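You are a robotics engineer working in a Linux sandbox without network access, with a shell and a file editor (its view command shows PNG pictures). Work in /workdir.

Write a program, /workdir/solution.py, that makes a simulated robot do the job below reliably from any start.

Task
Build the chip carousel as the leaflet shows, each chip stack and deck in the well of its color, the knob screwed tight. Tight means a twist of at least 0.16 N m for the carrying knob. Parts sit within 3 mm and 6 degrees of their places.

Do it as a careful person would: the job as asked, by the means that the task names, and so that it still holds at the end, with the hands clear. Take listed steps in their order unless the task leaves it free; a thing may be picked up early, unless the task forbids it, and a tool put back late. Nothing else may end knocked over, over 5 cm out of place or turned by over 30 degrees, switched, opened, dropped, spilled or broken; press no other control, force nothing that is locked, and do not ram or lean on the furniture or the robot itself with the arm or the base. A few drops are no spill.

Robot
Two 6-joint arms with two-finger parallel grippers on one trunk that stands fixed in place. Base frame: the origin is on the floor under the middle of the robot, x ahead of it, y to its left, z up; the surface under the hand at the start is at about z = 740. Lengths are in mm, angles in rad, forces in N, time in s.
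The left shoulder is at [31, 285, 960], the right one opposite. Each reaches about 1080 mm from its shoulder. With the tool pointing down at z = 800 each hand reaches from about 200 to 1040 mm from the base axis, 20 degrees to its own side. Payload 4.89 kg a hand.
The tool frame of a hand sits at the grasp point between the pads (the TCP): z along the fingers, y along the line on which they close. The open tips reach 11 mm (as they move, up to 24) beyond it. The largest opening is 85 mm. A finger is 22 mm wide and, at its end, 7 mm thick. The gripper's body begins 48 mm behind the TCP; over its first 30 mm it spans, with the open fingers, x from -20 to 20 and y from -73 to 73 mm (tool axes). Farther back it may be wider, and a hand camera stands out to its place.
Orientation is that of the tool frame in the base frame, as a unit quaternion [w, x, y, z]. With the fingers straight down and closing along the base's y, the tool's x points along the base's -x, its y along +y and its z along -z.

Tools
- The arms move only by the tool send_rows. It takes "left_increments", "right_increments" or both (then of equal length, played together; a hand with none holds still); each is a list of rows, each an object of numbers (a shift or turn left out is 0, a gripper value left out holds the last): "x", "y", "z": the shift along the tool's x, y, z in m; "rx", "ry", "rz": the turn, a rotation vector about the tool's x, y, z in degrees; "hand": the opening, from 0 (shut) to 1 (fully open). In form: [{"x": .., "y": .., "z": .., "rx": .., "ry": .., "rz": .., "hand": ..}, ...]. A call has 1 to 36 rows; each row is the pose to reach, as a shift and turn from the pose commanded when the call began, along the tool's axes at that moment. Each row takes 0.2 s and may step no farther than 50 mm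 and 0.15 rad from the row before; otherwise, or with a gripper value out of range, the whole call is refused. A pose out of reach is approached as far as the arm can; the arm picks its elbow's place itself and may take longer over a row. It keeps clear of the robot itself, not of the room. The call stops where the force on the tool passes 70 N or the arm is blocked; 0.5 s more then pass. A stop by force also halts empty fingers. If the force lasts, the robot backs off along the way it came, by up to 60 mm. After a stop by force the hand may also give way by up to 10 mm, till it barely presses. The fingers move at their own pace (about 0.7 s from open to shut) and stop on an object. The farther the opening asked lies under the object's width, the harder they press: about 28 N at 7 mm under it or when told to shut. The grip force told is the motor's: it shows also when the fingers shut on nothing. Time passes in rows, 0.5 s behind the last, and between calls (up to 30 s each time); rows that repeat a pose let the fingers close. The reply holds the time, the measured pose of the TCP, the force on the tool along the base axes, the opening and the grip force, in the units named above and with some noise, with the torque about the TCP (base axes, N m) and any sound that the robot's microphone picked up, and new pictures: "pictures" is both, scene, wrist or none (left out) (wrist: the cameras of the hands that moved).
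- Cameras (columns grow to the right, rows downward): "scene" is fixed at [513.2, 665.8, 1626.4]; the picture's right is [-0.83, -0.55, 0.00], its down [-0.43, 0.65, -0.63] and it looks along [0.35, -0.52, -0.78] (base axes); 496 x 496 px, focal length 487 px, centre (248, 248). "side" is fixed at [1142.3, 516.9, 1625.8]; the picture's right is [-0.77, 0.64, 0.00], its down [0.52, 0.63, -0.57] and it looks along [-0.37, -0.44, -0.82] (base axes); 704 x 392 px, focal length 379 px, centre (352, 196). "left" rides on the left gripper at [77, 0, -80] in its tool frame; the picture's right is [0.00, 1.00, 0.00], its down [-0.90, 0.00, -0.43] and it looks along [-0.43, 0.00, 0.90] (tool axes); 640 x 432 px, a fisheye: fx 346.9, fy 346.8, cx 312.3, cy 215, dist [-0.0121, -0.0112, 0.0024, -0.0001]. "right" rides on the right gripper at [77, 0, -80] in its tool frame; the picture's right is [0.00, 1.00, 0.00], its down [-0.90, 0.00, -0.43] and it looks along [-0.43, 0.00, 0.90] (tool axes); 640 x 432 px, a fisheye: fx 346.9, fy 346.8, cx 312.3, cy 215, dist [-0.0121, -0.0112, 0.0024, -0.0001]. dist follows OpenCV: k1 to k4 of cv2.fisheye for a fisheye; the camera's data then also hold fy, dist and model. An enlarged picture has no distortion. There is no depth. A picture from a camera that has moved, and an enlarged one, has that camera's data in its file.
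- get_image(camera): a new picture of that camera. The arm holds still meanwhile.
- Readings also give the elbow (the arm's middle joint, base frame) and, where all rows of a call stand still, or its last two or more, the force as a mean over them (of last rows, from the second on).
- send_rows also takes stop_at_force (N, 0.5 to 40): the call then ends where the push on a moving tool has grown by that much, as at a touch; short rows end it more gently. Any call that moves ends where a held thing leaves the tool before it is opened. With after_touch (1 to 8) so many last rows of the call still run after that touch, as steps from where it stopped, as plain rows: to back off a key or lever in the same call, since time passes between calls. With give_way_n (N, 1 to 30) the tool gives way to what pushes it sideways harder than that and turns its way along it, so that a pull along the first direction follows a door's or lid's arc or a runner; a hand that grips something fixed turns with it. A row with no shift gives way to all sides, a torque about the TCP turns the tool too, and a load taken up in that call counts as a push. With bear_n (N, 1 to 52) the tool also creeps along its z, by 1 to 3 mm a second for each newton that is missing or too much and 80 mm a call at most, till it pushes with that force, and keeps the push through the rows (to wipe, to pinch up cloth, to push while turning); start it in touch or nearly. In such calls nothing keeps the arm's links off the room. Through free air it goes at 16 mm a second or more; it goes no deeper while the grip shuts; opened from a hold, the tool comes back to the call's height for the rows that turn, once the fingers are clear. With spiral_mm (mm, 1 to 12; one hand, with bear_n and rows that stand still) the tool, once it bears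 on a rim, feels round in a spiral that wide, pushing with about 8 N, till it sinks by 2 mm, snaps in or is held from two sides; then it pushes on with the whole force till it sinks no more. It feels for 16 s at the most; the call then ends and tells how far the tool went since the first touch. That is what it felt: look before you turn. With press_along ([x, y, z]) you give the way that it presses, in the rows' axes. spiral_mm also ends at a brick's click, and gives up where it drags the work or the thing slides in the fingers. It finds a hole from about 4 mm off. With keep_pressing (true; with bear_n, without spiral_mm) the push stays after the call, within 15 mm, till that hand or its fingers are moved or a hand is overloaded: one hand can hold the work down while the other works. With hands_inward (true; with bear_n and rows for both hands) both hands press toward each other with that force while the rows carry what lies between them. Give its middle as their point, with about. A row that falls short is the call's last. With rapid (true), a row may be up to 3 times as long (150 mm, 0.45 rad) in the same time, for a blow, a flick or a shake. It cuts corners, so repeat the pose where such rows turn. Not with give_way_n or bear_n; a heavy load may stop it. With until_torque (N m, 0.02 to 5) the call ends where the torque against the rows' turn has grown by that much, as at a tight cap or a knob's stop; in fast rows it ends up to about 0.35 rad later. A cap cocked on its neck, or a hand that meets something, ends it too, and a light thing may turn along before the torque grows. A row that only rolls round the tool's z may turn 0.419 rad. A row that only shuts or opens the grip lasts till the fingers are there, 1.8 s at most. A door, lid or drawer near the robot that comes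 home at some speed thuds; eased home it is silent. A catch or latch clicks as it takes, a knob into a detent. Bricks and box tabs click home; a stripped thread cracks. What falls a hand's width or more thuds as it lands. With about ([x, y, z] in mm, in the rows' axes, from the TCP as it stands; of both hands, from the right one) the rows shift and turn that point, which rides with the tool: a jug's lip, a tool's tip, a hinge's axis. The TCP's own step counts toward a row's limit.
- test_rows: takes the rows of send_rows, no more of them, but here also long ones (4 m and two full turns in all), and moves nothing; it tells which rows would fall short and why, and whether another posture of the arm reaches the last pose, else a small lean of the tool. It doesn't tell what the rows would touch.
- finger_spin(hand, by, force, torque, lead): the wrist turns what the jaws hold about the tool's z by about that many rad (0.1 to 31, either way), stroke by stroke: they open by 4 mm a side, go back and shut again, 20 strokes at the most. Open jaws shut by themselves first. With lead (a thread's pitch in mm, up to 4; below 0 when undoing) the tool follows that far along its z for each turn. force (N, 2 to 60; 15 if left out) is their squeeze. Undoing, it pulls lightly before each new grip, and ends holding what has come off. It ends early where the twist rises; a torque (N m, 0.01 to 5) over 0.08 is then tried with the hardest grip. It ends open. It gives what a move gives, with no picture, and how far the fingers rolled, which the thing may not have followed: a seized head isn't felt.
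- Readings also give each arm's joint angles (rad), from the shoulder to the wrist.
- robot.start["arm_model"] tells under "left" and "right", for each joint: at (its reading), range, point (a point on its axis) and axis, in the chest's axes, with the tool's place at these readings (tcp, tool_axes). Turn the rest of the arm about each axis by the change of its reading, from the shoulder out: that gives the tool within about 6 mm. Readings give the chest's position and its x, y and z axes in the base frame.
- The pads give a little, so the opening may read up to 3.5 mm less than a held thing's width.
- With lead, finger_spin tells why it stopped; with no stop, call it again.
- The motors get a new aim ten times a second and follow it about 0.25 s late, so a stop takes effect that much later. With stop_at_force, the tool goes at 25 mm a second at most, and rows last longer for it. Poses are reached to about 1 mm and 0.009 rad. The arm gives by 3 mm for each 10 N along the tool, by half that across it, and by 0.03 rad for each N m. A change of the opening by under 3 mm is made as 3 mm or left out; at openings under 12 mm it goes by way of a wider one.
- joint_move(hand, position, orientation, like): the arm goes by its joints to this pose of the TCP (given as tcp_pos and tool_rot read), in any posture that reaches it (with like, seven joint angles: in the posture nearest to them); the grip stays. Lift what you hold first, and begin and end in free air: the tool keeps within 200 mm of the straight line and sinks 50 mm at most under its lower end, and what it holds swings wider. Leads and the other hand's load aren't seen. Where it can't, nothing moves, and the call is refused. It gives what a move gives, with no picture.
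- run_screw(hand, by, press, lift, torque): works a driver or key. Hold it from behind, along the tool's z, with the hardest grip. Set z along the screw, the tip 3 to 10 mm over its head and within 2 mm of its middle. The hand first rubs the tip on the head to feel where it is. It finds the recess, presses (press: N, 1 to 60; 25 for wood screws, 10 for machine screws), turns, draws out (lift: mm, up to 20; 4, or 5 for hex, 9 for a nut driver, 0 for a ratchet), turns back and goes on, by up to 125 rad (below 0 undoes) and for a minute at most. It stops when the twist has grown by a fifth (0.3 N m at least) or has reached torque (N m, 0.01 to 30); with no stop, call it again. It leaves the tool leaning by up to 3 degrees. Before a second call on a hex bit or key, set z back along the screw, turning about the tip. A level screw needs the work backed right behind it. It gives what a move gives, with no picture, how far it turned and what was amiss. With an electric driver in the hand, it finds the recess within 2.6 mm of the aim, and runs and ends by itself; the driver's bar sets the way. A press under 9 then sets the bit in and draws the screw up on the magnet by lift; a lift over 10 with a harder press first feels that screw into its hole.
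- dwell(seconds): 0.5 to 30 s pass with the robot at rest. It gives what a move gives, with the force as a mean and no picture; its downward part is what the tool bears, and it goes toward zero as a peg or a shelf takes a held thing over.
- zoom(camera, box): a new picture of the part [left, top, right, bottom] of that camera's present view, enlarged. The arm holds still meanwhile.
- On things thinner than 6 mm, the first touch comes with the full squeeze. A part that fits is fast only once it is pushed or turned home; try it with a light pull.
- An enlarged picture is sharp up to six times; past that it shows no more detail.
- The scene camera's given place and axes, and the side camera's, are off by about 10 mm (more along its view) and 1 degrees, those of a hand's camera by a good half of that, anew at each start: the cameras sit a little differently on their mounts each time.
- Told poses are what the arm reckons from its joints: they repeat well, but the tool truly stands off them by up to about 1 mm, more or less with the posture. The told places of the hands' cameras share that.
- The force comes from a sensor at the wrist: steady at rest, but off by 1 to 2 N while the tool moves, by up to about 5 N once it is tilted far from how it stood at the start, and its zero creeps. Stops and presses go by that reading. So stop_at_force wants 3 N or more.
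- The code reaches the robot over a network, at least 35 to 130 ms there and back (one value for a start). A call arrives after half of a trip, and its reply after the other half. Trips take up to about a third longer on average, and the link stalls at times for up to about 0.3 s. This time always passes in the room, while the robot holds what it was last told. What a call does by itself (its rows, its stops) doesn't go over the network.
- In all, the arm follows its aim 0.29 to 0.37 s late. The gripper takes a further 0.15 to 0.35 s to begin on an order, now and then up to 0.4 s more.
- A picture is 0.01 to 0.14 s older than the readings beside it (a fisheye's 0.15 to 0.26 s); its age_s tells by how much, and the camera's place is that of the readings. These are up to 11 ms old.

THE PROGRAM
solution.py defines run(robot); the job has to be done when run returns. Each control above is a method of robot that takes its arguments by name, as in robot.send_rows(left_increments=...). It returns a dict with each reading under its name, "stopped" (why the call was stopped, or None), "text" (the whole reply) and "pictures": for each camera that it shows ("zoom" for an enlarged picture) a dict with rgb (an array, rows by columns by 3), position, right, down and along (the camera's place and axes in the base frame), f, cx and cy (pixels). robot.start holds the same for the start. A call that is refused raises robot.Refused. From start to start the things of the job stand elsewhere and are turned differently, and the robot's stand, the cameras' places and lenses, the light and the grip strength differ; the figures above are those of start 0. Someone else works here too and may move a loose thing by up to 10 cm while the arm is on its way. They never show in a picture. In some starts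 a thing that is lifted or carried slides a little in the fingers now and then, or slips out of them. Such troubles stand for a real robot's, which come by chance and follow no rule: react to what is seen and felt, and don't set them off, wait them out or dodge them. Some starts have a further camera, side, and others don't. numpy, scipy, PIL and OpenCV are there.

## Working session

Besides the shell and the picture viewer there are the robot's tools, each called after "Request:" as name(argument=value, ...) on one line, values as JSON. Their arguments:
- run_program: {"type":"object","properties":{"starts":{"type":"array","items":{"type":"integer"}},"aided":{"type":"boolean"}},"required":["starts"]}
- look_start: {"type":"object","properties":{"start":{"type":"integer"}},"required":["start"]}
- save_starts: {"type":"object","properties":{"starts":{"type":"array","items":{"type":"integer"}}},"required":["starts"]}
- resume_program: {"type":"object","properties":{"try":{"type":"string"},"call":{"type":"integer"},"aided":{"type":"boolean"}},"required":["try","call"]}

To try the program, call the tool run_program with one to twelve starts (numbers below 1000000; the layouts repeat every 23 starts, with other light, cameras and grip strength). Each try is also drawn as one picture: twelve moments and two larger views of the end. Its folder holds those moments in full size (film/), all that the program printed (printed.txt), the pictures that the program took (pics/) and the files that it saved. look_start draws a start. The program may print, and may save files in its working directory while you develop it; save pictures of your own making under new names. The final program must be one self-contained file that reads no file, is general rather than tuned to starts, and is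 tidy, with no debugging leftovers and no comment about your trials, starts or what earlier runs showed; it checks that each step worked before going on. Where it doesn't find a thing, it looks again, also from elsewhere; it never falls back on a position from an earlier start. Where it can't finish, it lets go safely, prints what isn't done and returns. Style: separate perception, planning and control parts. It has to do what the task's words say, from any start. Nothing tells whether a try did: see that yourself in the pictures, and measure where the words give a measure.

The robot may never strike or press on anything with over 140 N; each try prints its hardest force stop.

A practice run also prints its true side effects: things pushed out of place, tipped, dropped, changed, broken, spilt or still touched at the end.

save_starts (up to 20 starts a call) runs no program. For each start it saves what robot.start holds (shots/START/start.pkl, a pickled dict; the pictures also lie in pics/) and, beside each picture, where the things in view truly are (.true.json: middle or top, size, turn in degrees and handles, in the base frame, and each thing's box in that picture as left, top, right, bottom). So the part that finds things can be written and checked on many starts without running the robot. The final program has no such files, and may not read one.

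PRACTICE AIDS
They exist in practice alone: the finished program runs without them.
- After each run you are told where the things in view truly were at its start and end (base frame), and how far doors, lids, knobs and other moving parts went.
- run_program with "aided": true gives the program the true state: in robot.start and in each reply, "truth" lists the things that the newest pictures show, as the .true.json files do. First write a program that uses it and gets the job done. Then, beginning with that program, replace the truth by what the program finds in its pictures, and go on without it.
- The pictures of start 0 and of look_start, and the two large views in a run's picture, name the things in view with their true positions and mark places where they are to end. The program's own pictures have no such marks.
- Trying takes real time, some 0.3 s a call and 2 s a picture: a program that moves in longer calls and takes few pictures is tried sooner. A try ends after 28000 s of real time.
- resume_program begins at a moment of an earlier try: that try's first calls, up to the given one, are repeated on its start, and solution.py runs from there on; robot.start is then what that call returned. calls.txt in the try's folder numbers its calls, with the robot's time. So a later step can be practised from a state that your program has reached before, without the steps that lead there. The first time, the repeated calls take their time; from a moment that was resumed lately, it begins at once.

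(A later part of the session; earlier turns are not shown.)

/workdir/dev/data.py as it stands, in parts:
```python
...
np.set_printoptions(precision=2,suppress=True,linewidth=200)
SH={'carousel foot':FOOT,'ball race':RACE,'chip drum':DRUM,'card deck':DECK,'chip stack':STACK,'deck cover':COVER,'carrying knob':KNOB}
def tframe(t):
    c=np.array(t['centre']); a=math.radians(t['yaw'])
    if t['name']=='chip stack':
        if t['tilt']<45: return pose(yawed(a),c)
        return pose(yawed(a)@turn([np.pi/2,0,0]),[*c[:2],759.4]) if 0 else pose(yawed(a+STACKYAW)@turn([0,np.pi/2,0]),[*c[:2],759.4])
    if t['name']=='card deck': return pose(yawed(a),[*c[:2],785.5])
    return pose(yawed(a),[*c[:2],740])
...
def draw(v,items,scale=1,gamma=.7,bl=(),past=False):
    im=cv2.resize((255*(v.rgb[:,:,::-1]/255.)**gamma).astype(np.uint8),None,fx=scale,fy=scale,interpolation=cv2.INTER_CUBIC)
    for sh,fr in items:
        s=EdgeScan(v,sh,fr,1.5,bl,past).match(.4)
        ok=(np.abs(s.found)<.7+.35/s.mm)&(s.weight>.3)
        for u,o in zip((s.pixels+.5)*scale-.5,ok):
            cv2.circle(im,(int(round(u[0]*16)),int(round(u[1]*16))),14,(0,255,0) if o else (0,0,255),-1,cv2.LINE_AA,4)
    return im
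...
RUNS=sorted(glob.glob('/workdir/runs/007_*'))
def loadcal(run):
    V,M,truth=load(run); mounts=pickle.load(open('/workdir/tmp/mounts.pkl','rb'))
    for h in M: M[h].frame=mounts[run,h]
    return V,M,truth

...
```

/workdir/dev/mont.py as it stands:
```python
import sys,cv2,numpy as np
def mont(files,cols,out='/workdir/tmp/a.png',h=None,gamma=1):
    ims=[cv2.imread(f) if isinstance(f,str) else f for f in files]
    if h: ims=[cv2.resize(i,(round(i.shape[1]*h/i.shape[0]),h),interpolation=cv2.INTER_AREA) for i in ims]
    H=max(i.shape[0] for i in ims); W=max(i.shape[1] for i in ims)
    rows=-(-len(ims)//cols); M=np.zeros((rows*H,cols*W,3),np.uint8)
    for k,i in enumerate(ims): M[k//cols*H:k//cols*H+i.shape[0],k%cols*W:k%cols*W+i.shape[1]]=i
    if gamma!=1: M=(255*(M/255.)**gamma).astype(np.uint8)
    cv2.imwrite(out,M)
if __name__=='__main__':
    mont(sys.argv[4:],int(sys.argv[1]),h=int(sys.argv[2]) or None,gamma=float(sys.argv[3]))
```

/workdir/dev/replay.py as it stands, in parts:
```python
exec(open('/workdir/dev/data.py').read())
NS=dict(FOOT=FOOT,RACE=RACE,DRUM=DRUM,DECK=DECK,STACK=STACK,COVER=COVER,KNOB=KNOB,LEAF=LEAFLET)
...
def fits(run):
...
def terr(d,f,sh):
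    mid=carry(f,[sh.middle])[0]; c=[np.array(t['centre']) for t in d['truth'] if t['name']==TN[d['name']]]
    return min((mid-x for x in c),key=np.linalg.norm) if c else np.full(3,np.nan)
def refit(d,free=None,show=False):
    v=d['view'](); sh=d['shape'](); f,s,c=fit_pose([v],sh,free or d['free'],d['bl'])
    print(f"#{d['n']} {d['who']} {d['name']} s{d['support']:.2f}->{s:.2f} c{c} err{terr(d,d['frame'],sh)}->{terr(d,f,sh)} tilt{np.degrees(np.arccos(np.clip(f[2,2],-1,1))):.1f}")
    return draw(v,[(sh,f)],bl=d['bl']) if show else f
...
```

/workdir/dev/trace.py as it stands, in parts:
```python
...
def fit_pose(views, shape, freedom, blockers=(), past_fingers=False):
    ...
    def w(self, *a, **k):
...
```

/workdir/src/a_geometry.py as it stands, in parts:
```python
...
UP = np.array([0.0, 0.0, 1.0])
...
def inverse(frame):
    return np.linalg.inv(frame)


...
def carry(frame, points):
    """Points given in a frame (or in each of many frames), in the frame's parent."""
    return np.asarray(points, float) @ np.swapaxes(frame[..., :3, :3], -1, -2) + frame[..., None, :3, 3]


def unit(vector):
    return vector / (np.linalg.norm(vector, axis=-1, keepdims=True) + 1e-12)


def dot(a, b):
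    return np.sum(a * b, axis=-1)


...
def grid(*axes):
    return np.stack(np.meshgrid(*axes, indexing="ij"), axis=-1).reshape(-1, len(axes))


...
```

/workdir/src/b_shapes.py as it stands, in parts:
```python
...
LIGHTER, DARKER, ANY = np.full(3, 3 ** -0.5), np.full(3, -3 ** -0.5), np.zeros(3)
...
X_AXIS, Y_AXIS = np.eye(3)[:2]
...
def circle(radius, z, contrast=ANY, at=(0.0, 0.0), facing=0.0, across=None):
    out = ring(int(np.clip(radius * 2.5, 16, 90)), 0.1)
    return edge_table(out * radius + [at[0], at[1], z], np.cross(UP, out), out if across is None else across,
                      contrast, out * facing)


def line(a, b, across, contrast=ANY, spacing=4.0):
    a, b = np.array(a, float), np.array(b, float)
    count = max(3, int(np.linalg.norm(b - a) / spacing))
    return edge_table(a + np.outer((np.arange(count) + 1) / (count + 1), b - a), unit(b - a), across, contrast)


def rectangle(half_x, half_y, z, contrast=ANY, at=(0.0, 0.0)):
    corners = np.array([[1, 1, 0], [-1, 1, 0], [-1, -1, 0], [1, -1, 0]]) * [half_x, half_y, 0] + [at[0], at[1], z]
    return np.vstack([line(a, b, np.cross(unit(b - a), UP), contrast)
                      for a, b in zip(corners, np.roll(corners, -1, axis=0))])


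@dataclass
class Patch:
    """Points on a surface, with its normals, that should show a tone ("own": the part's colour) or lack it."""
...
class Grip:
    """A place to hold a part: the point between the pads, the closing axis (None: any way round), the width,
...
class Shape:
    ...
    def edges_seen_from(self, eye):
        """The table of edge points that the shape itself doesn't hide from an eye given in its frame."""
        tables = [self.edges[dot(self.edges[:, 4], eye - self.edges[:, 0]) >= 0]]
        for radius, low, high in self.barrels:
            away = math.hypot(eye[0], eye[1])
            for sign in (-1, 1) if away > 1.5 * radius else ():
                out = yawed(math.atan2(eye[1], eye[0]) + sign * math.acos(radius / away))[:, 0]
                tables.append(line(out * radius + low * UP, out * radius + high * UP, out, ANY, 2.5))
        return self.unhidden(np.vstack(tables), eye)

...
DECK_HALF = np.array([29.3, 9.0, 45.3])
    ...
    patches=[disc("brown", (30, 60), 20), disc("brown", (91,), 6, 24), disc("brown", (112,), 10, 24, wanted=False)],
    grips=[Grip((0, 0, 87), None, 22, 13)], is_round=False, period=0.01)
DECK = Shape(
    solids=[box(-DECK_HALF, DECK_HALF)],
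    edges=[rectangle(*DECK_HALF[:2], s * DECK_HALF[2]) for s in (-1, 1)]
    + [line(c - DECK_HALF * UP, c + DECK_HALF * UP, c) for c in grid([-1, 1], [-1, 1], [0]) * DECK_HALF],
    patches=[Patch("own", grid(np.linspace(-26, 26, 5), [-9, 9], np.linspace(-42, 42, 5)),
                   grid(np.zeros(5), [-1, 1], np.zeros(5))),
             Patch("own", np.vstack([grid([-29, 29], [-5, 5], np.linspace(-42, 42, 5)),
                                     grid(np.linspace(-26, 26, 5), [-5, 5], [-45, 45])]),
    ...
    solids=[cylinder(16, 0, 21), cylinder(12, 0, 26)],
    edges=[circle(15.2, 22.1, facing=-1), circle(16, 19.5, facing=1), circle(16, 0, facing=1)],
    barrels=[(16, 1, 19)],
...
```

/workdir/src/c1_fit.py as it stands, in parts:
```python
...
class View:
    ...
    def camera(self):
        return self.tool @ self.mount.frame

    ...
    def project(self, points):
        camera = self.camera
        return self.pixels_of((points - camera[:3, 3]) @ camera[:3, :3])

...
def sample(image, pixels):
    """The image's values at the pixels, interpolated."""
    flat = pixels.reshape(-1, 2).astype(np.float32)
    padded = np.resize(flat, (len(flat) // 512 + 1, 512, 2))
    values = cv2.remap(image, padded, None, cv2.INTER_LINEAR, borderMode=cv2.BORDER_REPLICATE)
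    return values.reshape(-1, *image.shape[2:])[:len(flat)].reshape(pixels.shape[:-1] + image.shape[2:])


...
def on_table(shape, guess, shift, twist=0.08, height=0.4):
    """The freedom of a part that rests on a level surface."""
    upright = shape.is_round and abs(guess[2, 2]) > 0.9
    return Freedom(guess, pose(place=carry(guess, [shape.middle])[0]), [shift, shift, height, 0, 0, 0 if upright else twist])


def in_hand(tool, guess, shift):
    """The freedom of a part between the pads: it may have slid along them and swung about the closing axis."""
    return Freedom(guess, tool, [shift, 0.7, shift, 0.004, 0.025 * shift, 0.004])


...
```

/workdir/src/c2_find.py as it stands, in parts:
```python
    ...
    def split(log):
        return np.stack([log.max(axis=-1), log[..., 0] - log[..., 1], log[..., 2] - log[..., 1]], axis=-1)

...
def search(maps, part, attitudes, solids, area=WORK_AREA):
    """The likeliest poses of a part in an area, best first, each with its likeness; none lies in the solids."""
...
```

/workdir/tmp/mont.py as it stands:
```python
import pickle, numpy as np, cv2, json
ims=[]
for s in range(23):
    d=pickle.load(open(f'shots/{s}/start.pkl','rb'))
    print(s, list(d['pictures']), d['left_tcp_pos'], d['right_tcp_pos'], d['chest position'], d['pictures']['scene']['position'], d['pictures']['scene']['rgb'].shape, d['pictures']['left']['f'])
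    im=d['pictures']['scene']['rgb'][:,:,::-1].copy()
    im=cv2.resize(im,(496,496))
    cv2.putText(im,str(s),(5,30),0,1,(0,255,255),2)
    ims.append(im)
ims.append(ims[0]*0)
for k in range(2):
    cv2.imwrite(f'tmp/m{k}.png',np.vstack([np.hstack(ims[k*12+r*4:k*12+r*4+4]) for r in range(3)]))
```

View /workdir/runs/010_start24/film.png

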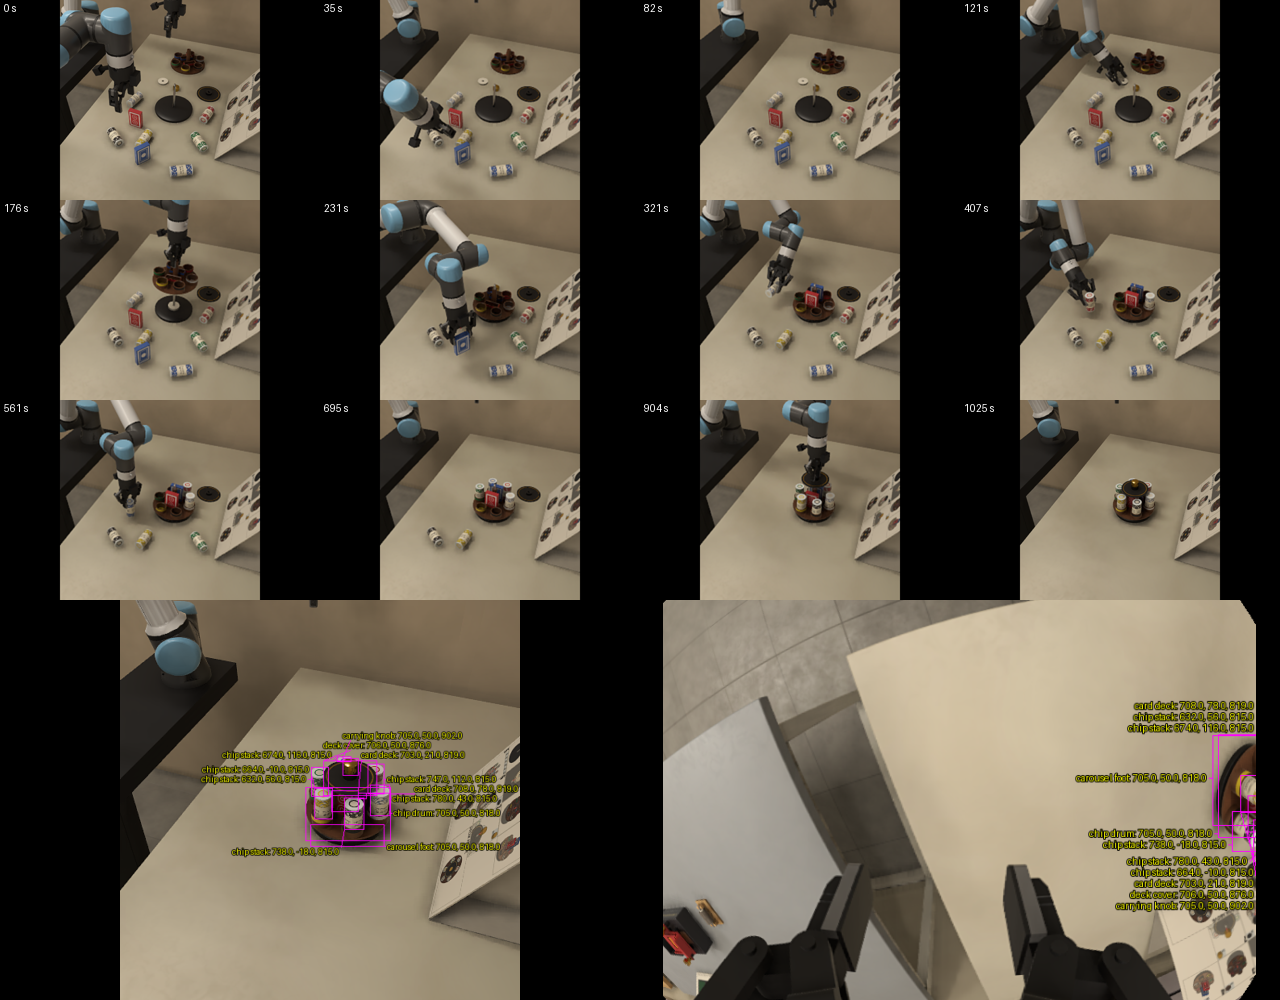

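```bash
cd /workdir && python3 dev/mont.py 3 520 1 runs/010_start0/fit0{16,17,18,21,22,23}.jpg; sed -n '/TAKE_STOCK/,/^INSTALL/p' runs/010_start0/trace.txt | grep "leaflet" | cut -c1-600; grep -h "ERR" runs/010_start*/trace.txt | awk '{print}' | python3 -c "
import sys,re,numpy as np,collections
D=collections.defaultdict(list)
for l in sys.stdin:
    m=re.search(r'FIT#\d+ (\w+) (\w+) s([\d.]+) c(\d+).*ERR\[(.*?)\]',l)
    D[m[1],m[2]].append([float(m[3]),float(m[4]),*map(float,m[5].split())])
for k,v in sorted(D.items()):
    v=np.array(v); e=np.hypot(v[:,2],v[:,3]); print(k,len(v),'sup',np.percentile(v[:,0],[0,20,50]).round(2),'cnt',v[:,1].min(),'exy',np.percentile(e,[50,80,100]).round(1),'ez',np.percentile(v[:,4],[0,50,100]).round(1))
"; tail -22 runs/010_start0/trace.txt | cut -c1-150
```

```text
   -> leaflet[1180.8  113.7  840.2]1 carousel[805.3  99.4 817.9]1 ball race[590.3 154.1 745. ]1 drum[707.9 411.8 790.1]1 blue deck[ 939.5 -286.3  785.3]1 red deck[911.7 -55.2 785.2]1 white stack[602.7 -97.8 759.1]0 red stack[631.5   1.4 759.3]0 blue stack[ 729.  -219.9  759.3]0 green stack[666.2 125.3 759.3]0 yellow stack[751.2 -97.2 759.3]0 black stack[ 931.  -157.9  759.1]0 cover[935.  279.2 747.9]1 knob[950.5 121.9 752.9]-1 31.9s
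('measure', 'ASM') 70 sup [0.   0.6  0.67] cnt 0.0 exy [0.9 1.2 2. ] ez [-1.7 -0.4  0.6]
('measure', 'COVER') 6 sup [0.03 0.86 0.9 ] cnt 226.0 exy [ 1.   1.2 88. ] ez [-0.6 -0.5 -0.1]
('measure', 'DECK') 19 sup [0.18 0.61 0.84] cnt 50.0 exy [ 1.3 10.4 69. ] ez [-4.8 -0.2 11.4]
('measure', 'DRUM') 4 sup [0.79 0.8  0.81] cnt 701.0 exy [0.8 1.1 1.3] ez [-0.7 -0.4 -0.3]
('measure', 'KNOB') 2 sup [0.75 0.76 0.78] cnt 70.0 exy [0.6 0.6 0.6] ez [-0.2 -0.2 -0.1]
('measure', 'RACE') 4 sup [0.72 0.73 0.76] cnt 111.0 exy [0.8 0.9 1. ] ez [-0.8 -0.6 -0.4]
('measure', 'STACK') 68 sup [0.67 0.79 0.83] cnt 77.0 exy [1.6 1.9 2.6] ez [-2.5  0.4  2.8]
('measure_hold', 'COVER') 4 sup [0.87 0.88 0.9 ] cnt 203.0 exy [0.7 1.  1. ] ez [-1.  -0.7 -0.4]
('measure_hold', 'DECK') 12 sup [0.72 0.85 0.92] cnt 48.0 exy [ 0.8  1.6 10. ] ez [-9.8 -1.1 11.6]
('measure_hold', 'DRUM') 6 sup [0.37 0.41 0.6 ] cnt 672.0 exy [0.5 1.4 2.2] ez [-1.2 -0.8  0.5]
('measure_hold', 'KNOB') 2 sup [0.86 0.86 0.86] cnt 58.0 exy [0.8 0.8 0.8] ez [-1.  -1.  -0.9]
('measure_hold', 'RACE') 4 sup [0.71 0.73 0.75] cnt 104.0 exy [0.9 0.9 0.9] ez [-1.2 -0.8 -0.5]
('measure_hold', 'STACK') 39 sup [0.67 0.78 0.83] cnt 69.0 exy [1.5 1.7 2.4] ez [-2.7  0.8  1.8]
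  516 t1098.0 l send_r n1  at[935.9 280.9 768.8] w31.7 F[ 0.4 -0.4  1. ] T[5. 7. 1.] 
  517 t1099.0 l send_r n1  at[935.9 280.9 768.8] w31.7 F[ 0.4 -0.2  1.1] T[-1.  7.  0.] 
  518 t1101.2 l send_r n7  at[935.7 281.  818.9] w31.7 F[ 0.3  0.6 -1.1] T[-11.   5.  -2.] 
SET_IN left 
  519 t1105.0 l send_r n15  at[804.2 100.6 949.7] w31.7 F[0.2 0.5 0.2] T[-9.  7.  0.] 
  FIT#120 measure_hold COVER s0.91 c210 at[804.2 101.2 928.6] d[ 0.2  0.6 -0.2] r[-0.1 -0.1  0. ] ERR[ 0.2  0.2 -0.4] tilt0/0.4
  FIT#121 measure ASM s0.68 c394 at[804.9 100.1 817.4] d[ 0.7 -0.6 -1.2] r[0.  0.  0.1] ERR[-0.1  0.1 -0.6] tilt0/0.0
  522 t1106.8 l send_r n3  at[805.4  98.9 949.7] w31.7 F[-0.2  0.5 -0.2] T[-10.  -1.  -1.] 
  523 t1108.8 l send_r n6 {'stop_at_force': 4.0} at[804.6 100.1 933.5] w31.7 F[0.5 0.4 0.1] T[-9.  9.  1.] 
  FIT#122 measure_hold COVER s0.91 c210 at[804.5 100.9 912.4] d[-0.  0.  0.] r[-0.  0.  0.] ERR[-0.5  0.9 -0.6] tilt0/0.3
  FIT#123 measure ASM s0.69 c385 at[804.7 100.7 817.1] d[-0.2  0.6 -0.3] r[ 0.  0. -0.] ERR[-0.3  0.7 -0.9] tilt0/0.0
  526 t1110.6 l send_r n3  at[804.7  99.9 931.3] w31.7 F[0.6 0.2 0.5] T[-5. 10.  0.] 
  527 t1114.8 l send_r n17 {'stop_at_force': 4.0} at[805.3  99.3 916.6] w31.7 F[ 0.4 -0.1  0.7] T[-1.  8.  0.] 
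  528 t1116.8 l send_r n6 {'stop_at_force': 4.0} at[804.9 100.  901.8] w31.7 F[0.1 0.4 0.2] T[-9.  3.  0.] 
  529 t1119.5 l send_r n13 {'stop_at_force': 4.0} at[804.8 100.3 897. ] w31.7 F[-0.2 -0.4  1.5] T[ 3. -1.  1.] stopped in row 11 (left hand): the forc
  530 t1121.0 l send_r n1  at[804.7 100.3 897. ] w45.5 F[ 0.6 -0.7  1.3] T[ 7. 10.  2.] 
  531 t1123.2 l send_r n7  at[805.  100.1 950.3] w45.5 F[ 0.3 -0.2 -0.5] T[ 1.  6. -2.] 
  FIT#124 measure ASM s0.65 c890 at[804.9 100.8 817.7] d[0.2 0.1 0.6] r[0.  0.  0.1] ERR[-0.1  0.8 -0.3] tilt0/0.0
INSTALL knob
NEXT_TRANSFER knob   
   -> None 0.7s
  533 t1129.7 l send_r n23  at[ 449.6  499.6 1079.2] w45.5 F[-0.2  0.2  0.9] T[-3. -1.  0.] 
```

View /workdir/tmp/a.png

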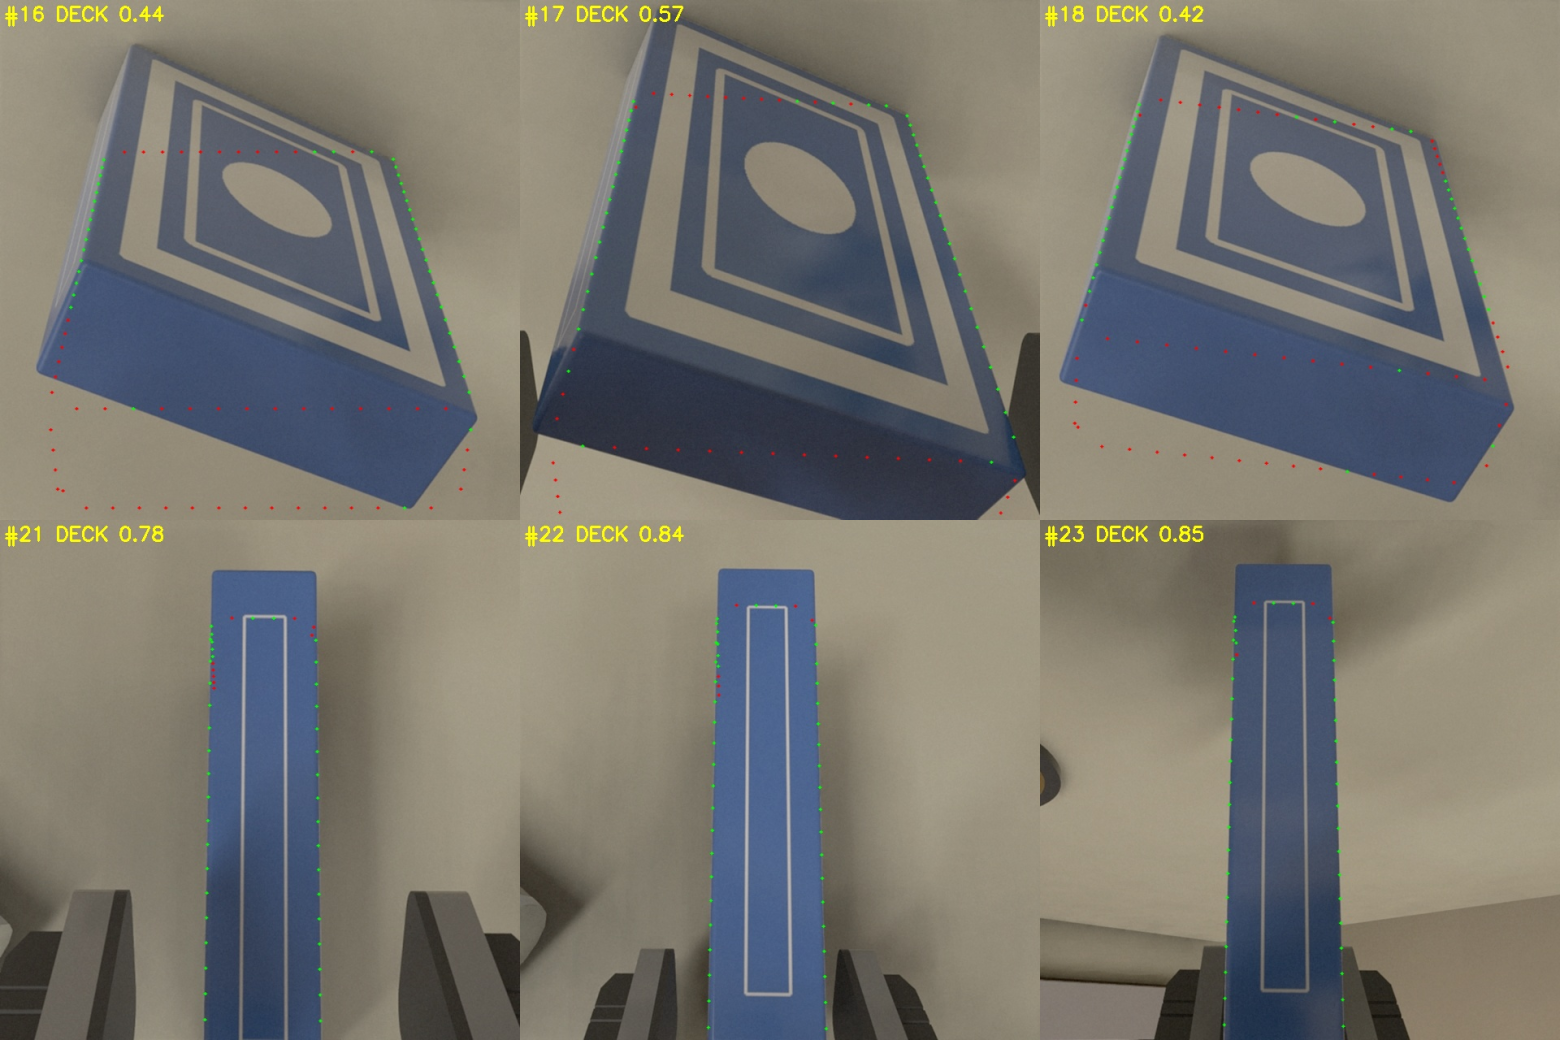

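```bash
cd /workdir && cat > tmp/t15.py <<'EOF'
exec(open('/workdir/dev/data.py').read())
ims=[];kn=[]
for r in RUNS[:9]:
    V,M,truth=loadcal(r)
    for k,v in V.items():
        if k.startswith('near') and 'knob' in k: kn.append(cv2.resize(draw(v,[]),(300,300)))
        if k.startswith('near') and 'card deck' in k:
            f,s,c=fit_pose([v],DECK,on_table(DECK,tframe(v.t),2,.03))
            eye=carry(inverse(f),[v.eye])[0]; e=unit(eye)
            sy,sx=np.sign(eye[1]),np.sign(eye[0])
            u=np.arange(-32,32,.2)+.1; w=np.arange(48,-48,-.2)-.1; q=np.arange(-12,12,.2)+.1
            face=np.stack(np.broadcast_arrays(u[None],sy*9,w[:,None]),-1); side=np.stack(np.broadcast_arrays(sx*29.3,q[None],w[:,None]),-1)
            im=np.hstack([sample(v.rgb,v.project(carry(f,P.reshape(-1,3))).reshape(P.shape[:2]+(2,))) for P in(face,side)])
            ims.append((min(abs(e[0]),abs(e[1]))*s,im[:,:,::-1].copy(),s))
ims.sort(key=lambda x:-x[0]); print([round(i[2],2) for i in ims[:8]])
for _,im,_ in ims[:6]:
    g=im[:,:,1].astype(float)
    def ed(p,o,sg=1):
        d=np.abs(np.gradient(cv2.GaussianBlur(p[None],(0,0),1)[0])); return [round(sg*(i*.2+.1-o),1) for i in range(2,len(d)-2) if d[i]==d[i-2:i+3].max() and d[i]>.3*d.max()]
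    print('x',ed(g[130:150,:320].mean(0),32),'z',ed(g[:,90:100].mean(1),48,-1),'| y',ed(g[200:280,320:].mean(0),12),'z',ed(g[:,375:385].mean(1),48,-1))
top=np.hstack([i[1] for i in ims[:4]]); top=(255*(top/255.)**.7).astype(np.uint8)
bot=cv2.resize(np.hstack(kn[:6]),(top.shape[1],top.shape[1]//6)); cv2.imwrite('tmp/a.png',np.vstack([top,bot]))
EOF
python3 tmp/t15.py; grep -h "measure_hold DRUM" runs/010_start*/trace.txt | cut -c1-150; grep -c spiral runs/010_start*/trace.txt
```

```text
[np.float32(0.85), np.float32(0.66), np.float32(0.82), np.float32(0.8), np.float32(0.81), np.float32(0.82), np.float32(0.79), np.float32(0.78)]
x [-29.5, -25.5, -20.7, -16.7, -14.9, 13.7, 15.5, 19.3, 24.3, 29.5] z [46.3, 42.3, 38.7, 31.5, 27.3, 24.5, -30.1, -33.7, -37.3, -44.7, -46.5] | y [-8.7, -3.9, -2.9, 3.5, 4.5, 8.9] z [47.3, 43.9, 36.3, 33.3]
x [-29.5, -25.7, -20.5, -11.7, -9.7, -4.5, 4.5, 9.7, 11.9, 19.9, 25.1] z [43.1, 39.7, 32.9, -34.3, -40.9] | y [-9.1, -3.3, -2.3, 3.7, 4.7] z [45.7, 38.3, 36.7, -35.5]
x [-29.5, -25.5, -20.9, -11.5, -9.3, 9.3, 19.1, 23.9] z [47.1, 45.1, 41.3, 37.5, 30.9, -37.1, -43.5] | y [-3.9, -3.3, 3.3, 4.1] z [44.5, 36.9, 35.1]
x [-29.5, -25.3, -20.5, -16.5, -14.7, 13.9, 15.7, 19.5, 24.7, 29.3, 30.9, 31.5] z [45.3, 42.7, 39.1, 31.9, 27.3, 25.1, -30.7, -33.7, -37.5, -45.1] | y [-8.7, -3.9, -2.3, 3.1, 5.1, 8.9] z [47.3, 42.3]
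x [-26.1, -20.9, -16.9, -15.1, 13.9, 15.7, 19.9, 24.7] z [46.9, 44.5, 41.5, 37.5, 30.9, 26.1, 23.9, -31.3, -34.5, -38.5, -45.3] | y [-4.3, -3.5, 2.9, 3.5, 9.3] z [46.3, 44.1, 36.5, 34.7, -44.5]
x [-29.3, -24.5, -19.7, -11.1, -9.1, 9.5, 11.5, 20.1, 25.3, 29.3] z [39.7, 33.1, -34.9, -41.9] | y [-9.3] z [43.7, -39.5]
  FIT#10 measure_hold DRUM s0.77 c676 at[805.9 100.5 970.9] d[-0.   0.7 -0. ] r[-0.1 -0.2  0.3] ERR[-0.1  0.5 -1.1] tilt0/0.3
  FIT#13 measure_hold DRUM s0.78 c677 at[806.9  99.4 954.3] d[-0.   0.1  0. ] r[-0. -0.  0.] ERR[-0.1  0.4 -0.7] tilt0/0.2
  FIT#10 measure_hold DRUM s0.79 c672 at[704.7  47.9 969.5] d[-0.2 -0.8 -0.2] r[-0.  -0.4 -0.2] ERR[-0.3 -0.1 -0.5] tilt0/0.3
  FIT#13 measure_hold DRUM s0.37 c673 at[707.8  49.9 950.5] d[ 0.8  0.8 -3.6] r[ 0.  -0.9 -0.7] ERR[-0.2 -0.1  0.5] tilt0/0.9
  FIT#14 measure_hold DRUM s0.42 c687 at[706.9  49.1 949.2] d[-0.1  0.1 -5. ] r[ 0.2  0.1 -0.1] ERR[-1.1 -0.9 -0.8] tilt0/0.4
  FIT#15 measure_hold DRUM s0.41 c693 at[705.8  49.6 948.8] d[-1.2  0.6 -5.4] r[ 0.9  1.8 -0.2] ERR[-2.2 -0.4 -1.2] tilt0/2.2
runs/010_start0/trace.txt:1
runs/010_start24/trace.txt:1
```

View /workdir/tmp/a.png

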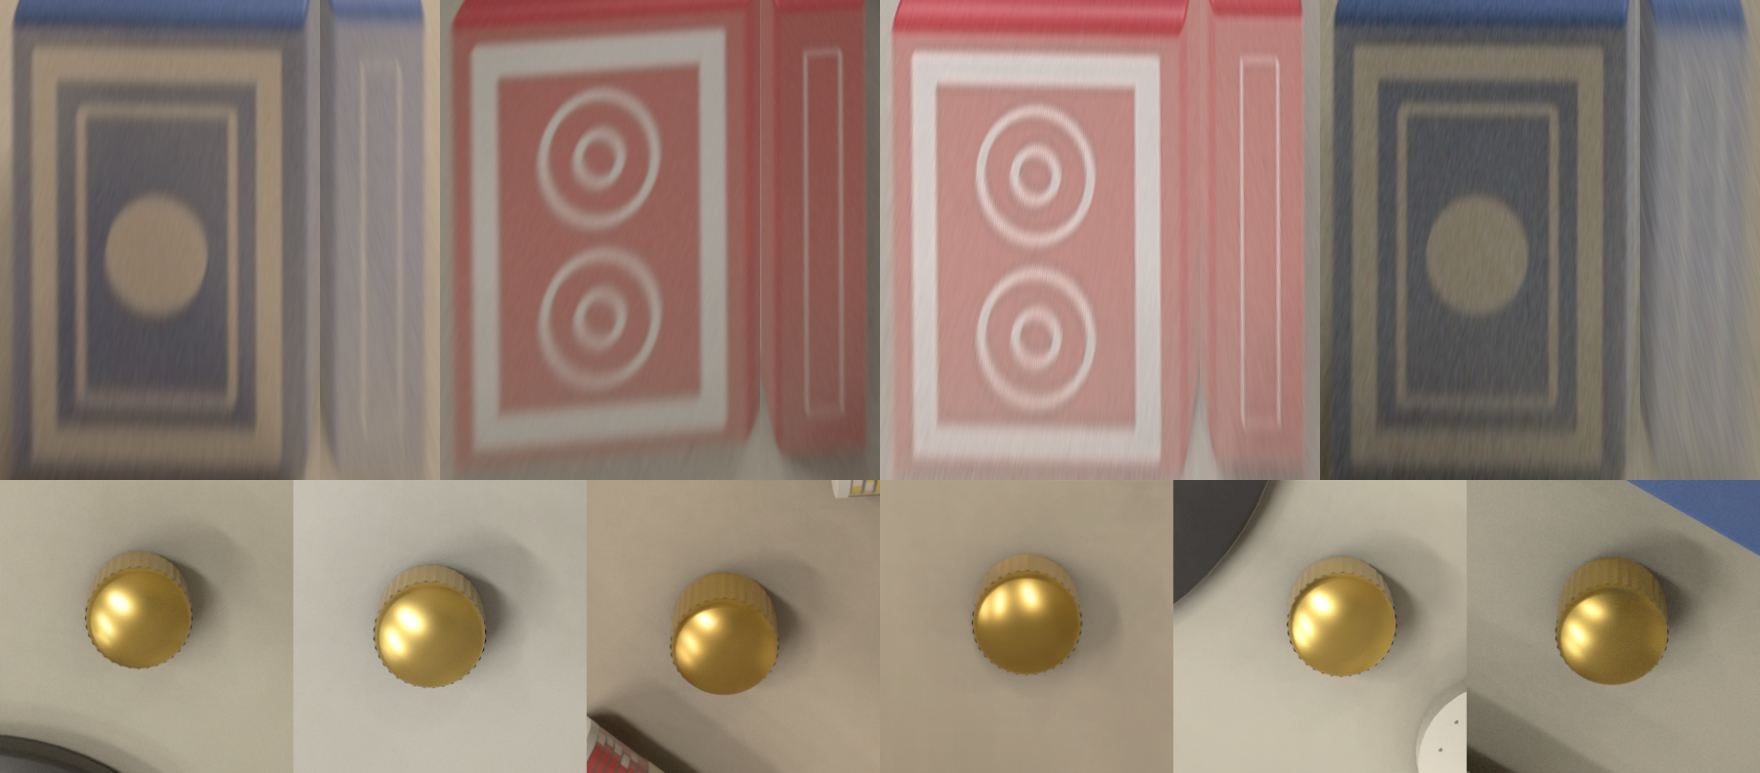

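```bash
cd /workdir && for s in 0 24; do grep -B7 -A5 spiral runs/010_start$s/trace.txt | cut -c1-230; echo; done; sed -n '/^INSTALL drum/,/^INSTALL blue/p' runs/010_start24/trace.txt | tail -22| cut -c1-170
```

```text
  81 t184.6 l send_r n12  at[ 807.4   98.  1018.6] w20.5 F[-0.7  0.  -3.5] T[ -1. -11.  -1.] 
  82 t186.6 l send_r n6 {'stop_at_force': 4.0} at[ 807.4   98.4 1002.5] w20.5 F[ 0.  -0.3 -2.7] T[3. 0. 1.] 
  FIT#13 measure_hold DRUM s0.78 c677 at[806.9  99.4 954.3] d[-0.   0.1  0. ] r[-0. -0.  0.] ERR[-0.1  0.4 -0.7] tilt0/0.2
  FIT#14 measure ASM s0.00 c0 at[806.8  99.2 816.8] d[0. 0. 0.] r[0. 0. 0.] ERR[ 1.8 -0.8 -1.2] tilt0/0.0
  85 t188.3 l send_r n3  at[ 807.5   98.4 1000.2] w20.5 F[ 0.3  1.2 -1.7] T[-17.   5.   0.] 
  86 t192.4 l send_r n17 {'stop_at_force': 4.0} at[806.2  98.4 986. ] w20.5 F[-0.2  0.4 -1.5] T[-8. -2.  1.] 
  87 t196.2 l send_r n32 {'stop_at_force': 4.0} at[806.   98.9 934.1] w20.5 F[-0.7  1.  -3.2] T[ 1.  4. -1.] stopped in row 16 (left hand): the force on the tool changed by as much as was asked; the commanded pose now lies on the 
  88 t212.3 l send_r n3 {'bear_n': 8, 'spiral_mm': 5, 'press_along': [-0.0009750746541532085, -0.00793646829159128, 0.999968030339208]} at[804.2 100.  865.5] w20.5 F[ 0.5  0.  -1.2] T[-1. -6.  0.] stopped in row 3 (left hand): it 
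    TEXT left joints allow a turn about the tool's z of: [2.967, -2.967] | the left tool went since the first touch: [-1.7, 0.5, -0.1] | stopped in row 3 (left hand): it sank and bears again, or is held from two sides; the command
  89 t213.9 l send_r n7 {'stop_at_force': 4.0} at[804.5 100.1 865.5] w20.5 F[-0.2  0.2 -1.7] T[-4. -2.  0.] stopped in row 5 (left hand): the force on the tool changed by as much as was asked; the commanded pose now lies on the ro
  90 t215.3 l send_r n1  at[804.7 100.2 865.6] w35.2 F[-0.5  0.7  0.8] T[-12.  -7.   0.] 
  91 t219.1 l send_r n15  at[ 804.2   99.6 1020.3] w35.2 F[-0.4  0.6  0.2] T[-9. -5. -1.] 
  FIT#15 measure ASM s0.84 c928 at[804.1 100.3 817.7] d[-2.7  1.   0.9] r[0.  0.  0.6] ERR[-0.9  0.3 -0.3] tilt0/0.0

  FIT#13 measure_hold DRUM s0.37 c673 at[707.8  49.9 950.5] d[ 0.8  0.8 -3.6] r[ 0.  -0.9 -0.7] ERR[-0.2 -0.1  0.5] tilt0/0.9
  FIT#14 measure_hold DRUM s0.42 c687 at[706.9  49.1 949.2] d[-0.1  0.1 -5. ] r[ 0.2  0.1 -0.1] ERR[-1.1 -0.9 -0.8] tilt0/0.4
  FIT#15 measure_hold DRUM s0.41 c693 at[705.8  49.6 948.8] d[-1.2  0.6 -5.4] r[ 0.9  1.8 -0.2] ERR[-2.2 -0.4 -1.2] tilt0/2.2
  FIT#16 measure ASM s0.00 c0 at[706.5  48.7 816.3] d[0. 0. 0.] r[0. 0. 0.] ERR[ 1.5 -1.3 -1.7] tilt0/0.0
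  86 t185.6 l send_r n3  at[ 706.7   49.5 1005.4] w22.0 F[ 0.5  0.4 -2.7] T[-6.  7.  1.] 
  87 t189.7 l send_r n17 {'stop_at_force': 4.0} at[706.1  49.5 991.4] w22.0 F[ 0.7  0.4 -2.8] T[-6. 12.  1.] 
  88 t193.8 l send_r n32 {'stop_at_force': 4.0} at[705.5  49.9 930.7] w22.0 F[-0.5  0.4 -2.8] T[-4. 13.  0.] stopped in row 18 (left hand): the force on the tool changed by as much as was asked; the commanded pose now lies on the 
  89 t207.6 l send_r n3 {'bear_n': 8, 'spiral_mm': 5, 'press_along': [-0.0023253047338845693, -0.0016095187538925867, 0.9999960011956429]} at[704.   50.3 870.1] w21.6 F[ 0.8  0.1 -1.8] T[-2. 10.  1.] stopped in row 3 (left hand): 
    TEXT left joints allow a turn about the tool's z of: [2.967, -2.967] | the left tool went since the first touch: [-1.4, 0.4, -0.1] | stopped in row 3 (left hand): it sank and bears again, or is held from two sides; the command
  90 t209.1 l send_r n7 {'stop_at_force': 4.0} at[704.7  50.2 870.2] w21.6 F[ 0.4  0.  -1.4] T[ 2. 12.  1.] stopped in row 5 (left hand): the force on the tool changed by as much as was asked; the commanded pose now lies on the ro
  91 t210.6 l send_r n1  at[704.7  50.1 870.2] w36.4 F[0.5 0.1 0.7] T[-1.  7.  1.] 
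  92 t214.3 l send_r n15  at[ 704.4   50.  1024.9] w36.4 F[0.7 0.4 0.1] T[-5. 10. -1.] 
  FIT#17 measure ASM s0.83 c932 at[704.5  49.8 817.4] d[-2.1  1.1  1.1] r[ 0.   0.  -3.9] ERR[-0.5 -0.2 -0.6] tilt0/0.0

SET_IN left 
  77 t175.9 l send_r n19  at[ 704.4   48.5 1017.8] w22.0 F[ 0.2  0.6 -2.8] T[-9.  4.  0.] 
  FIT#10 measure_hold DRUM s0.79 c672 at[704.7  47.9 969.5] d[-0.2 -0.8 -0.2] r[-0.  -0.4 -0.2] ERR[-0.3 -0.1 -0.5] tilt0/0.3
  FIT#11 measure ASM s0.00 c0 at[705.7  48.5 816.7] d[0. 0. 0.] r[0. 0. 0.] ERR[ 0.7 -1.5 -1.3] tilt0/0.0
  80 t179.2 l send_r n9  at[ 814.9  268.  1018.1] w22.0 F[ 0.5  0.  -3. ] T[0. 6. 0.] 
  FIT#12 measure ASM s0.81 c256 at[706.5  48.7 816.3] d[ 0.9  0.2 -0.4] r[0. 0. 0.] ERR[ 1.5 -1.3 -1.7] tilt0/0.0
  82 t181.8 l send_r n9  at[ 706.1   49.  1019.3] w22.0 F[ 0.8  0.1 -2.9] T[-1. 13.  0.] 
  83 t183.7 l send_r n6 {'stop_at_force': 4.0} at[ 707.1   49.6 1002.5] w22.0 F[ 0.6  0.6 -2.6] T[-10.   8.   0.] 
  FIT#13 measure_hold DRUM s0.37 c673 at[707.8  49.9 950.5] d[ 0.8  0.8 -3.6] r[ 0.  -0.9 -0.7] ERR[-0.2 -0.1  0.5] tilt0/0.9
  FIT#14 measure_hold DRUM s0.42 c687 at[706.9  49.1 949.2] d[-0.1  0.1 -5. ] r[ 0.2  0.1 -0.1] ERR[-1.1 -0.9 -0.8] tilt0/0.4
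  FIT#15 measure_hold DRUM s0.41 c693 at[705.8  49.6 948.8] d[-1.2  0.6 -5.4] r[ 0.9  1.8 -0.2] ERR[-2.2 -0.4 -1.2] tilt0/2.2
  FIT#16 measure ASM s0.00 c0 at[706.5  48.7 816.3] d[0. 0. 0.] r[0. 0. 0.] ERR[ 1.5 -1.3 -1.7] tilt0/0.0
  86 t185.6 l send_r n3  at[ 706.7   49.5 1005.4] w22.0 F[ 0.5  0.4 -2.7] T[-6.  7.  1.] 
  87 t189.7 l send_r n17 {'stop_at_force': 4.0} at[706.1  49.5 991.4] w22.0 F[ 0.7  0.4 -2.8] T[-6. 12.  1.] 
  88 t193.8 l send_r n32 {'stop_at_force': 4.0} at[705.5  49.9 930.7] w22.0 F[-0.5  0.4 -2.8] T[-4. 13.  0.] stopped in row 18 (left hand): the force on the tool changed 
  89 t207.6 l send_r n3 {'bear_n': 8, 'spiral_mm': 5, 'press_along': [-0.0023253047338845693, -0.0016095187538925867, 0.9999960011956429]} at[704.   50.3 870.1] w21.6 F[ 
    TEXT left joints allow a turn about the tool's z of: [2.967, -2.967] | the left tool went since the first touch: [-1.4, 0.4, -0.1] | stopped in row 3 (left hand): it 
  90 t209.1 l send_r n7 {'stop_at_force': 4.0} at[704.7  50.2 870.2] w21.6 F[ 0.4  0.  -1.4] T[ 2. 12.  1.] stopped in row 5 (left hand): the force on the tool changed by
  91 t210.6 l send_r n1  at[704.7  50.1 870.2] w36.4 F[0.5 0.1 0.7] T[-1.  7.  1.] 
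  92 t214.3 l send_r n15  at[ 704.4   50.  1024.9] w36.4 F[0.7 0.4 0.1] T[-5. 10. -1.] 
  FIT#17 measure ASM s0.83 c932 at[704.5  49.8 817.4] d[-2.1  1.1  1.1] r[ 0.   0.  -3.9] ERR[-0.5 -0.2 -0.6] tilt0/0.0
INSTALL blue deck
```

```bash
cd /workdir && python3 - <<'EOF'
p='src/b_shapes.py'; s=open(p).read()
s=s.replace('''@dataclass
class Patch:''','''def printed(half_across, half_up, normal, contrast):
    """A rectangle printed on an upright face of a deck, which counts where that face is turned to the camera."""
    normal = np.array(normal, float)
    axes = np.stack([np.cross(UP, normal), UP, normal])
    table = rectangle(half_across, half_up, np.abs(normal) @ DECK_HALF, contrast)
    table[:, :3], table[:, 4] = table[:, :3] @ axes, normal
    return table


@dataclass
class Patch:''')
s=s.replace('''for c in grid([-1, 1], [-1, 1], [0]) * DECK_HALF],
''','''for c in grid([-1, 1], [-1, 1], [0]) * DECK_HALF]
    + [edge for s in (-1, 1) for edge in (printed(25.0, 38.9, s * Y_AXIS, LIGHTER), printed(20.1, 31.6, s * Y_AXIS, DARKER),
                                          printed(4.0, 36.6, s * X_AXIS, LIGHTER))],
''')
s=s.replace('''    count = max(3, int(np.linalg.norm(b - a) / spacing))''','''    count = max(5, int(np.linalg.norm(b - a) / spacing))''')
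s=s.replace('''circle(16, 0, facing=1)],''','''circle(16, 0), circle(4, 0, DARKER)],''')
s=s.replace('''Grip((0, 0, 87), None, 22, 13)''','''Grip((0, 0, 85), None, 22, 15)''')
s=s.replace('''        tables = [self.edges[dot(self.edges[:, 4], eye - self.edges[:, 0]) >= 0]]''','''        tables = [self.edges[dot(self.edges[:, 4], eye - self.edges[:, 0]) >= 0]]''')
open(p,'w').write(s)
p='src/c1_fit.py'; s=open(p).read()
s=s.replace('''[shift, 0.7, shift, 0.004, 0.025 * shift, 0.004]''','''[shift, 0.7, shift, 0.003 * shift, 0.02 * shift, 0.008 * shift]''')
open(p,'w').write(s)
EOF
cat > tmp/t16.py <<'EOF'
exec(open('/workdir/dev/replay.py').read())
F=fits('010_start0'); G=fits('010_start24')
ims=[]
for n in (16,17,18,21,22,23):
    d=F[n]; fr=None
    if d['who']=='measure':
        refit(d); ims.append(refit(d,on_table(DECK,d['guess'],10,.25,.4),True))
    else: ims.append(refit(d,in_hand(d['tool'],d['guess'],5),True))
for sh in(1.5,5,12): refit(G[13],in_hand(G[13]['tool'],G[13]['guess'],sh))
mont(ims,3,h=500)
# effect of the height spread
import collections
R=collections.defaultdict(list)
for FF in(F,G):
  for d in FF.values():
    if d['who']=='measure' and d['support']>.55 and d['name'] in('ASM','RACE','DRUM','COVER','DECK','KNOB'):
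        v=d['view'](); sh=d['shape']()
        if d['name']=='ASM' and len(d['members'])>4: continue
        for h in(.1,.3,.8):
            g=d['frame'].copy(); g[2,3]=740 if d['name']!='DECK' else 785.3
            f,s,c=fit_pose([v],sh,on_table(sh,g,2,.03,h),d['bl']); e=terr(d,f,sh)
            if np.linalg.norm(e)<5: R[d['name']+str(min(len(d['members']),3)),h].append([np.hypot(*e[:2]),e[2],s])
for k,v in R.items(): print(k,len(v),np.mean(v,0),np.max(v,0)[0].round(1))
EOF
python3 tmp/t16.py
```

```text
#16 measure DECK s0.44->0.41 c278 err[ 9.64 -5.98 -1.26]->[ 3.51 -1.98  1.24] tilt0.0
#16 measure DECK s0.44->0.66 c281 err[ 9.64 -5.98 -1.26]->[-0.37 -0.18  0.1 ] tilt0.0
#17 measure DECK s0.57->0.30 c190 err[ 8.78 -5.64 -2.82]->[11.93 -8.94 -1.84] tilt0.0
#17 measure DECK s0.57->0.66 c273 err[ 8.78 -5.64 -2.82]->[ 1.31 -0.86 -1.07] tilt0.0
#18 measure DECK s0.42->0.56 c281 err[ 5.74 -5.35 -4.8 ]->[ 2.41 -2.83 -2.32] tilt0.0
#18 measure DECK s0.42->0.61 c281 err[ 5.74 -5.35 -4.8 ]->[ 1.32 -2.15 -3.15] tilt0.0
#21 measure DECK s0.78->0.87 c99 err[-8.38 -5.42  4.3 ]->[-0.31  0.31  2.47] tilt90.0
#21 measure DECK s0.78->0.80 c99 err[-8.38 -5.42  4.3 ]->[0.32 0.64 0.86] tilt90.0
#22 measure DECK s0.84->0.76 c92 err[-9.04 -5.18  3.43]->[-9.4  -5.48  3.22] tilt90.0
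#22 measure DECK s0.84->0.77 c103 err[-9.04 -5.18  3.43]->[-2.32 -0.27  3.54] tilt90.0
#23 measure_hold DECK s0.85->0.91 c101 err[-0.08 -1.65 11.58]->[ 0.4  -0.61  1.28] tilt3.1
#13 measure_hold DRUM s0.37->0.77 c689 err[-0.18 -0.14  0.54]->[-1.08 -0.85 -0.56] tilt0.4
#13 measure_hold DRUM s0.37->0.77 c689 err[-0.18 -0.14  0.54]->[-1.06 -0.87 -0.63] tilt0.4
#13 measure_hold DRUM s0.37->0.77 c689 err[-0.18 -0.14  0.54]->[-1.06 -0.87 -0.63] tilt0.4
('RACE0', 0.1) 4 [ 1.09 -0.33  0.75] 1.4
('RACE0', 0.3) 4 [ 0.83 -0.57  0.76] 1.0
('RACE0', 0.8) 4 [ 0.79 -0.62  0.76] 1.0
('ASM1', 0.1) 4 [ 0.94 -0.05  0.87] 1.1
('ASM1', 0.3) 4 [ 0.89 -0.32  0.89] 1.0
('ASM1', 0.8) 4 [ 0.96 -0.66  0.9 ] 1.1
('ASM2', 0.1) 4 [ 1.42 -0.03  0.85] 2.0
('ASM2', 0.3) 4 [ 1.42 -0.28  0.87] 1.9
('ASM2', 0.8) 4 [ 1.54 -1.02  0.85] 1.9
('DRUM0', 0.1) 4 [ 0.9 -0.1  0.8] 1.3
('DRUM0', 0.3) 4 [ 0.87 -0.36  0.81] 1.3
('DRUM0', 0.8) 4 [ 0.86 -0.48  0.81] 1.3
('ASM3', 0.1) 12 [ 0.97 -0.07  0.81] 1.6
('ASM3', 0.3) 12 [ 0.95 -0.3   0.81] 1.6
('ASM3', 0.8) 12 [ 0.94 -0.42  0.81] 1.6
('DECK0', 0.1) 10 [0.69 0.26 0.75] 1.4
('DECK0', 0.3) 10 [0.68 0.34 0.75] 1.3
('DECK0', 0.8) 10 [0.67 0.41 0.76] 1.3
('COVER0', 0.1) 5 [ 0.95 -0.17  0.88] 1.2
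('COVER0', 0.3) 5 [ 0.92 -0.33  0.88] 1.1
('COVER0', 0.8) 5 [ 0.92 -0.37  0.89] 1.1
('KNOB0', 0.1) 2 [ 0.71 -0.01  0.75] 0.8
('KNOB0', 0.3) 2 [ 0.71 -0.    0.75] 0.7
('KNOB0', 0.8) 2 [0.73 0.04 0.75] 0.8
```

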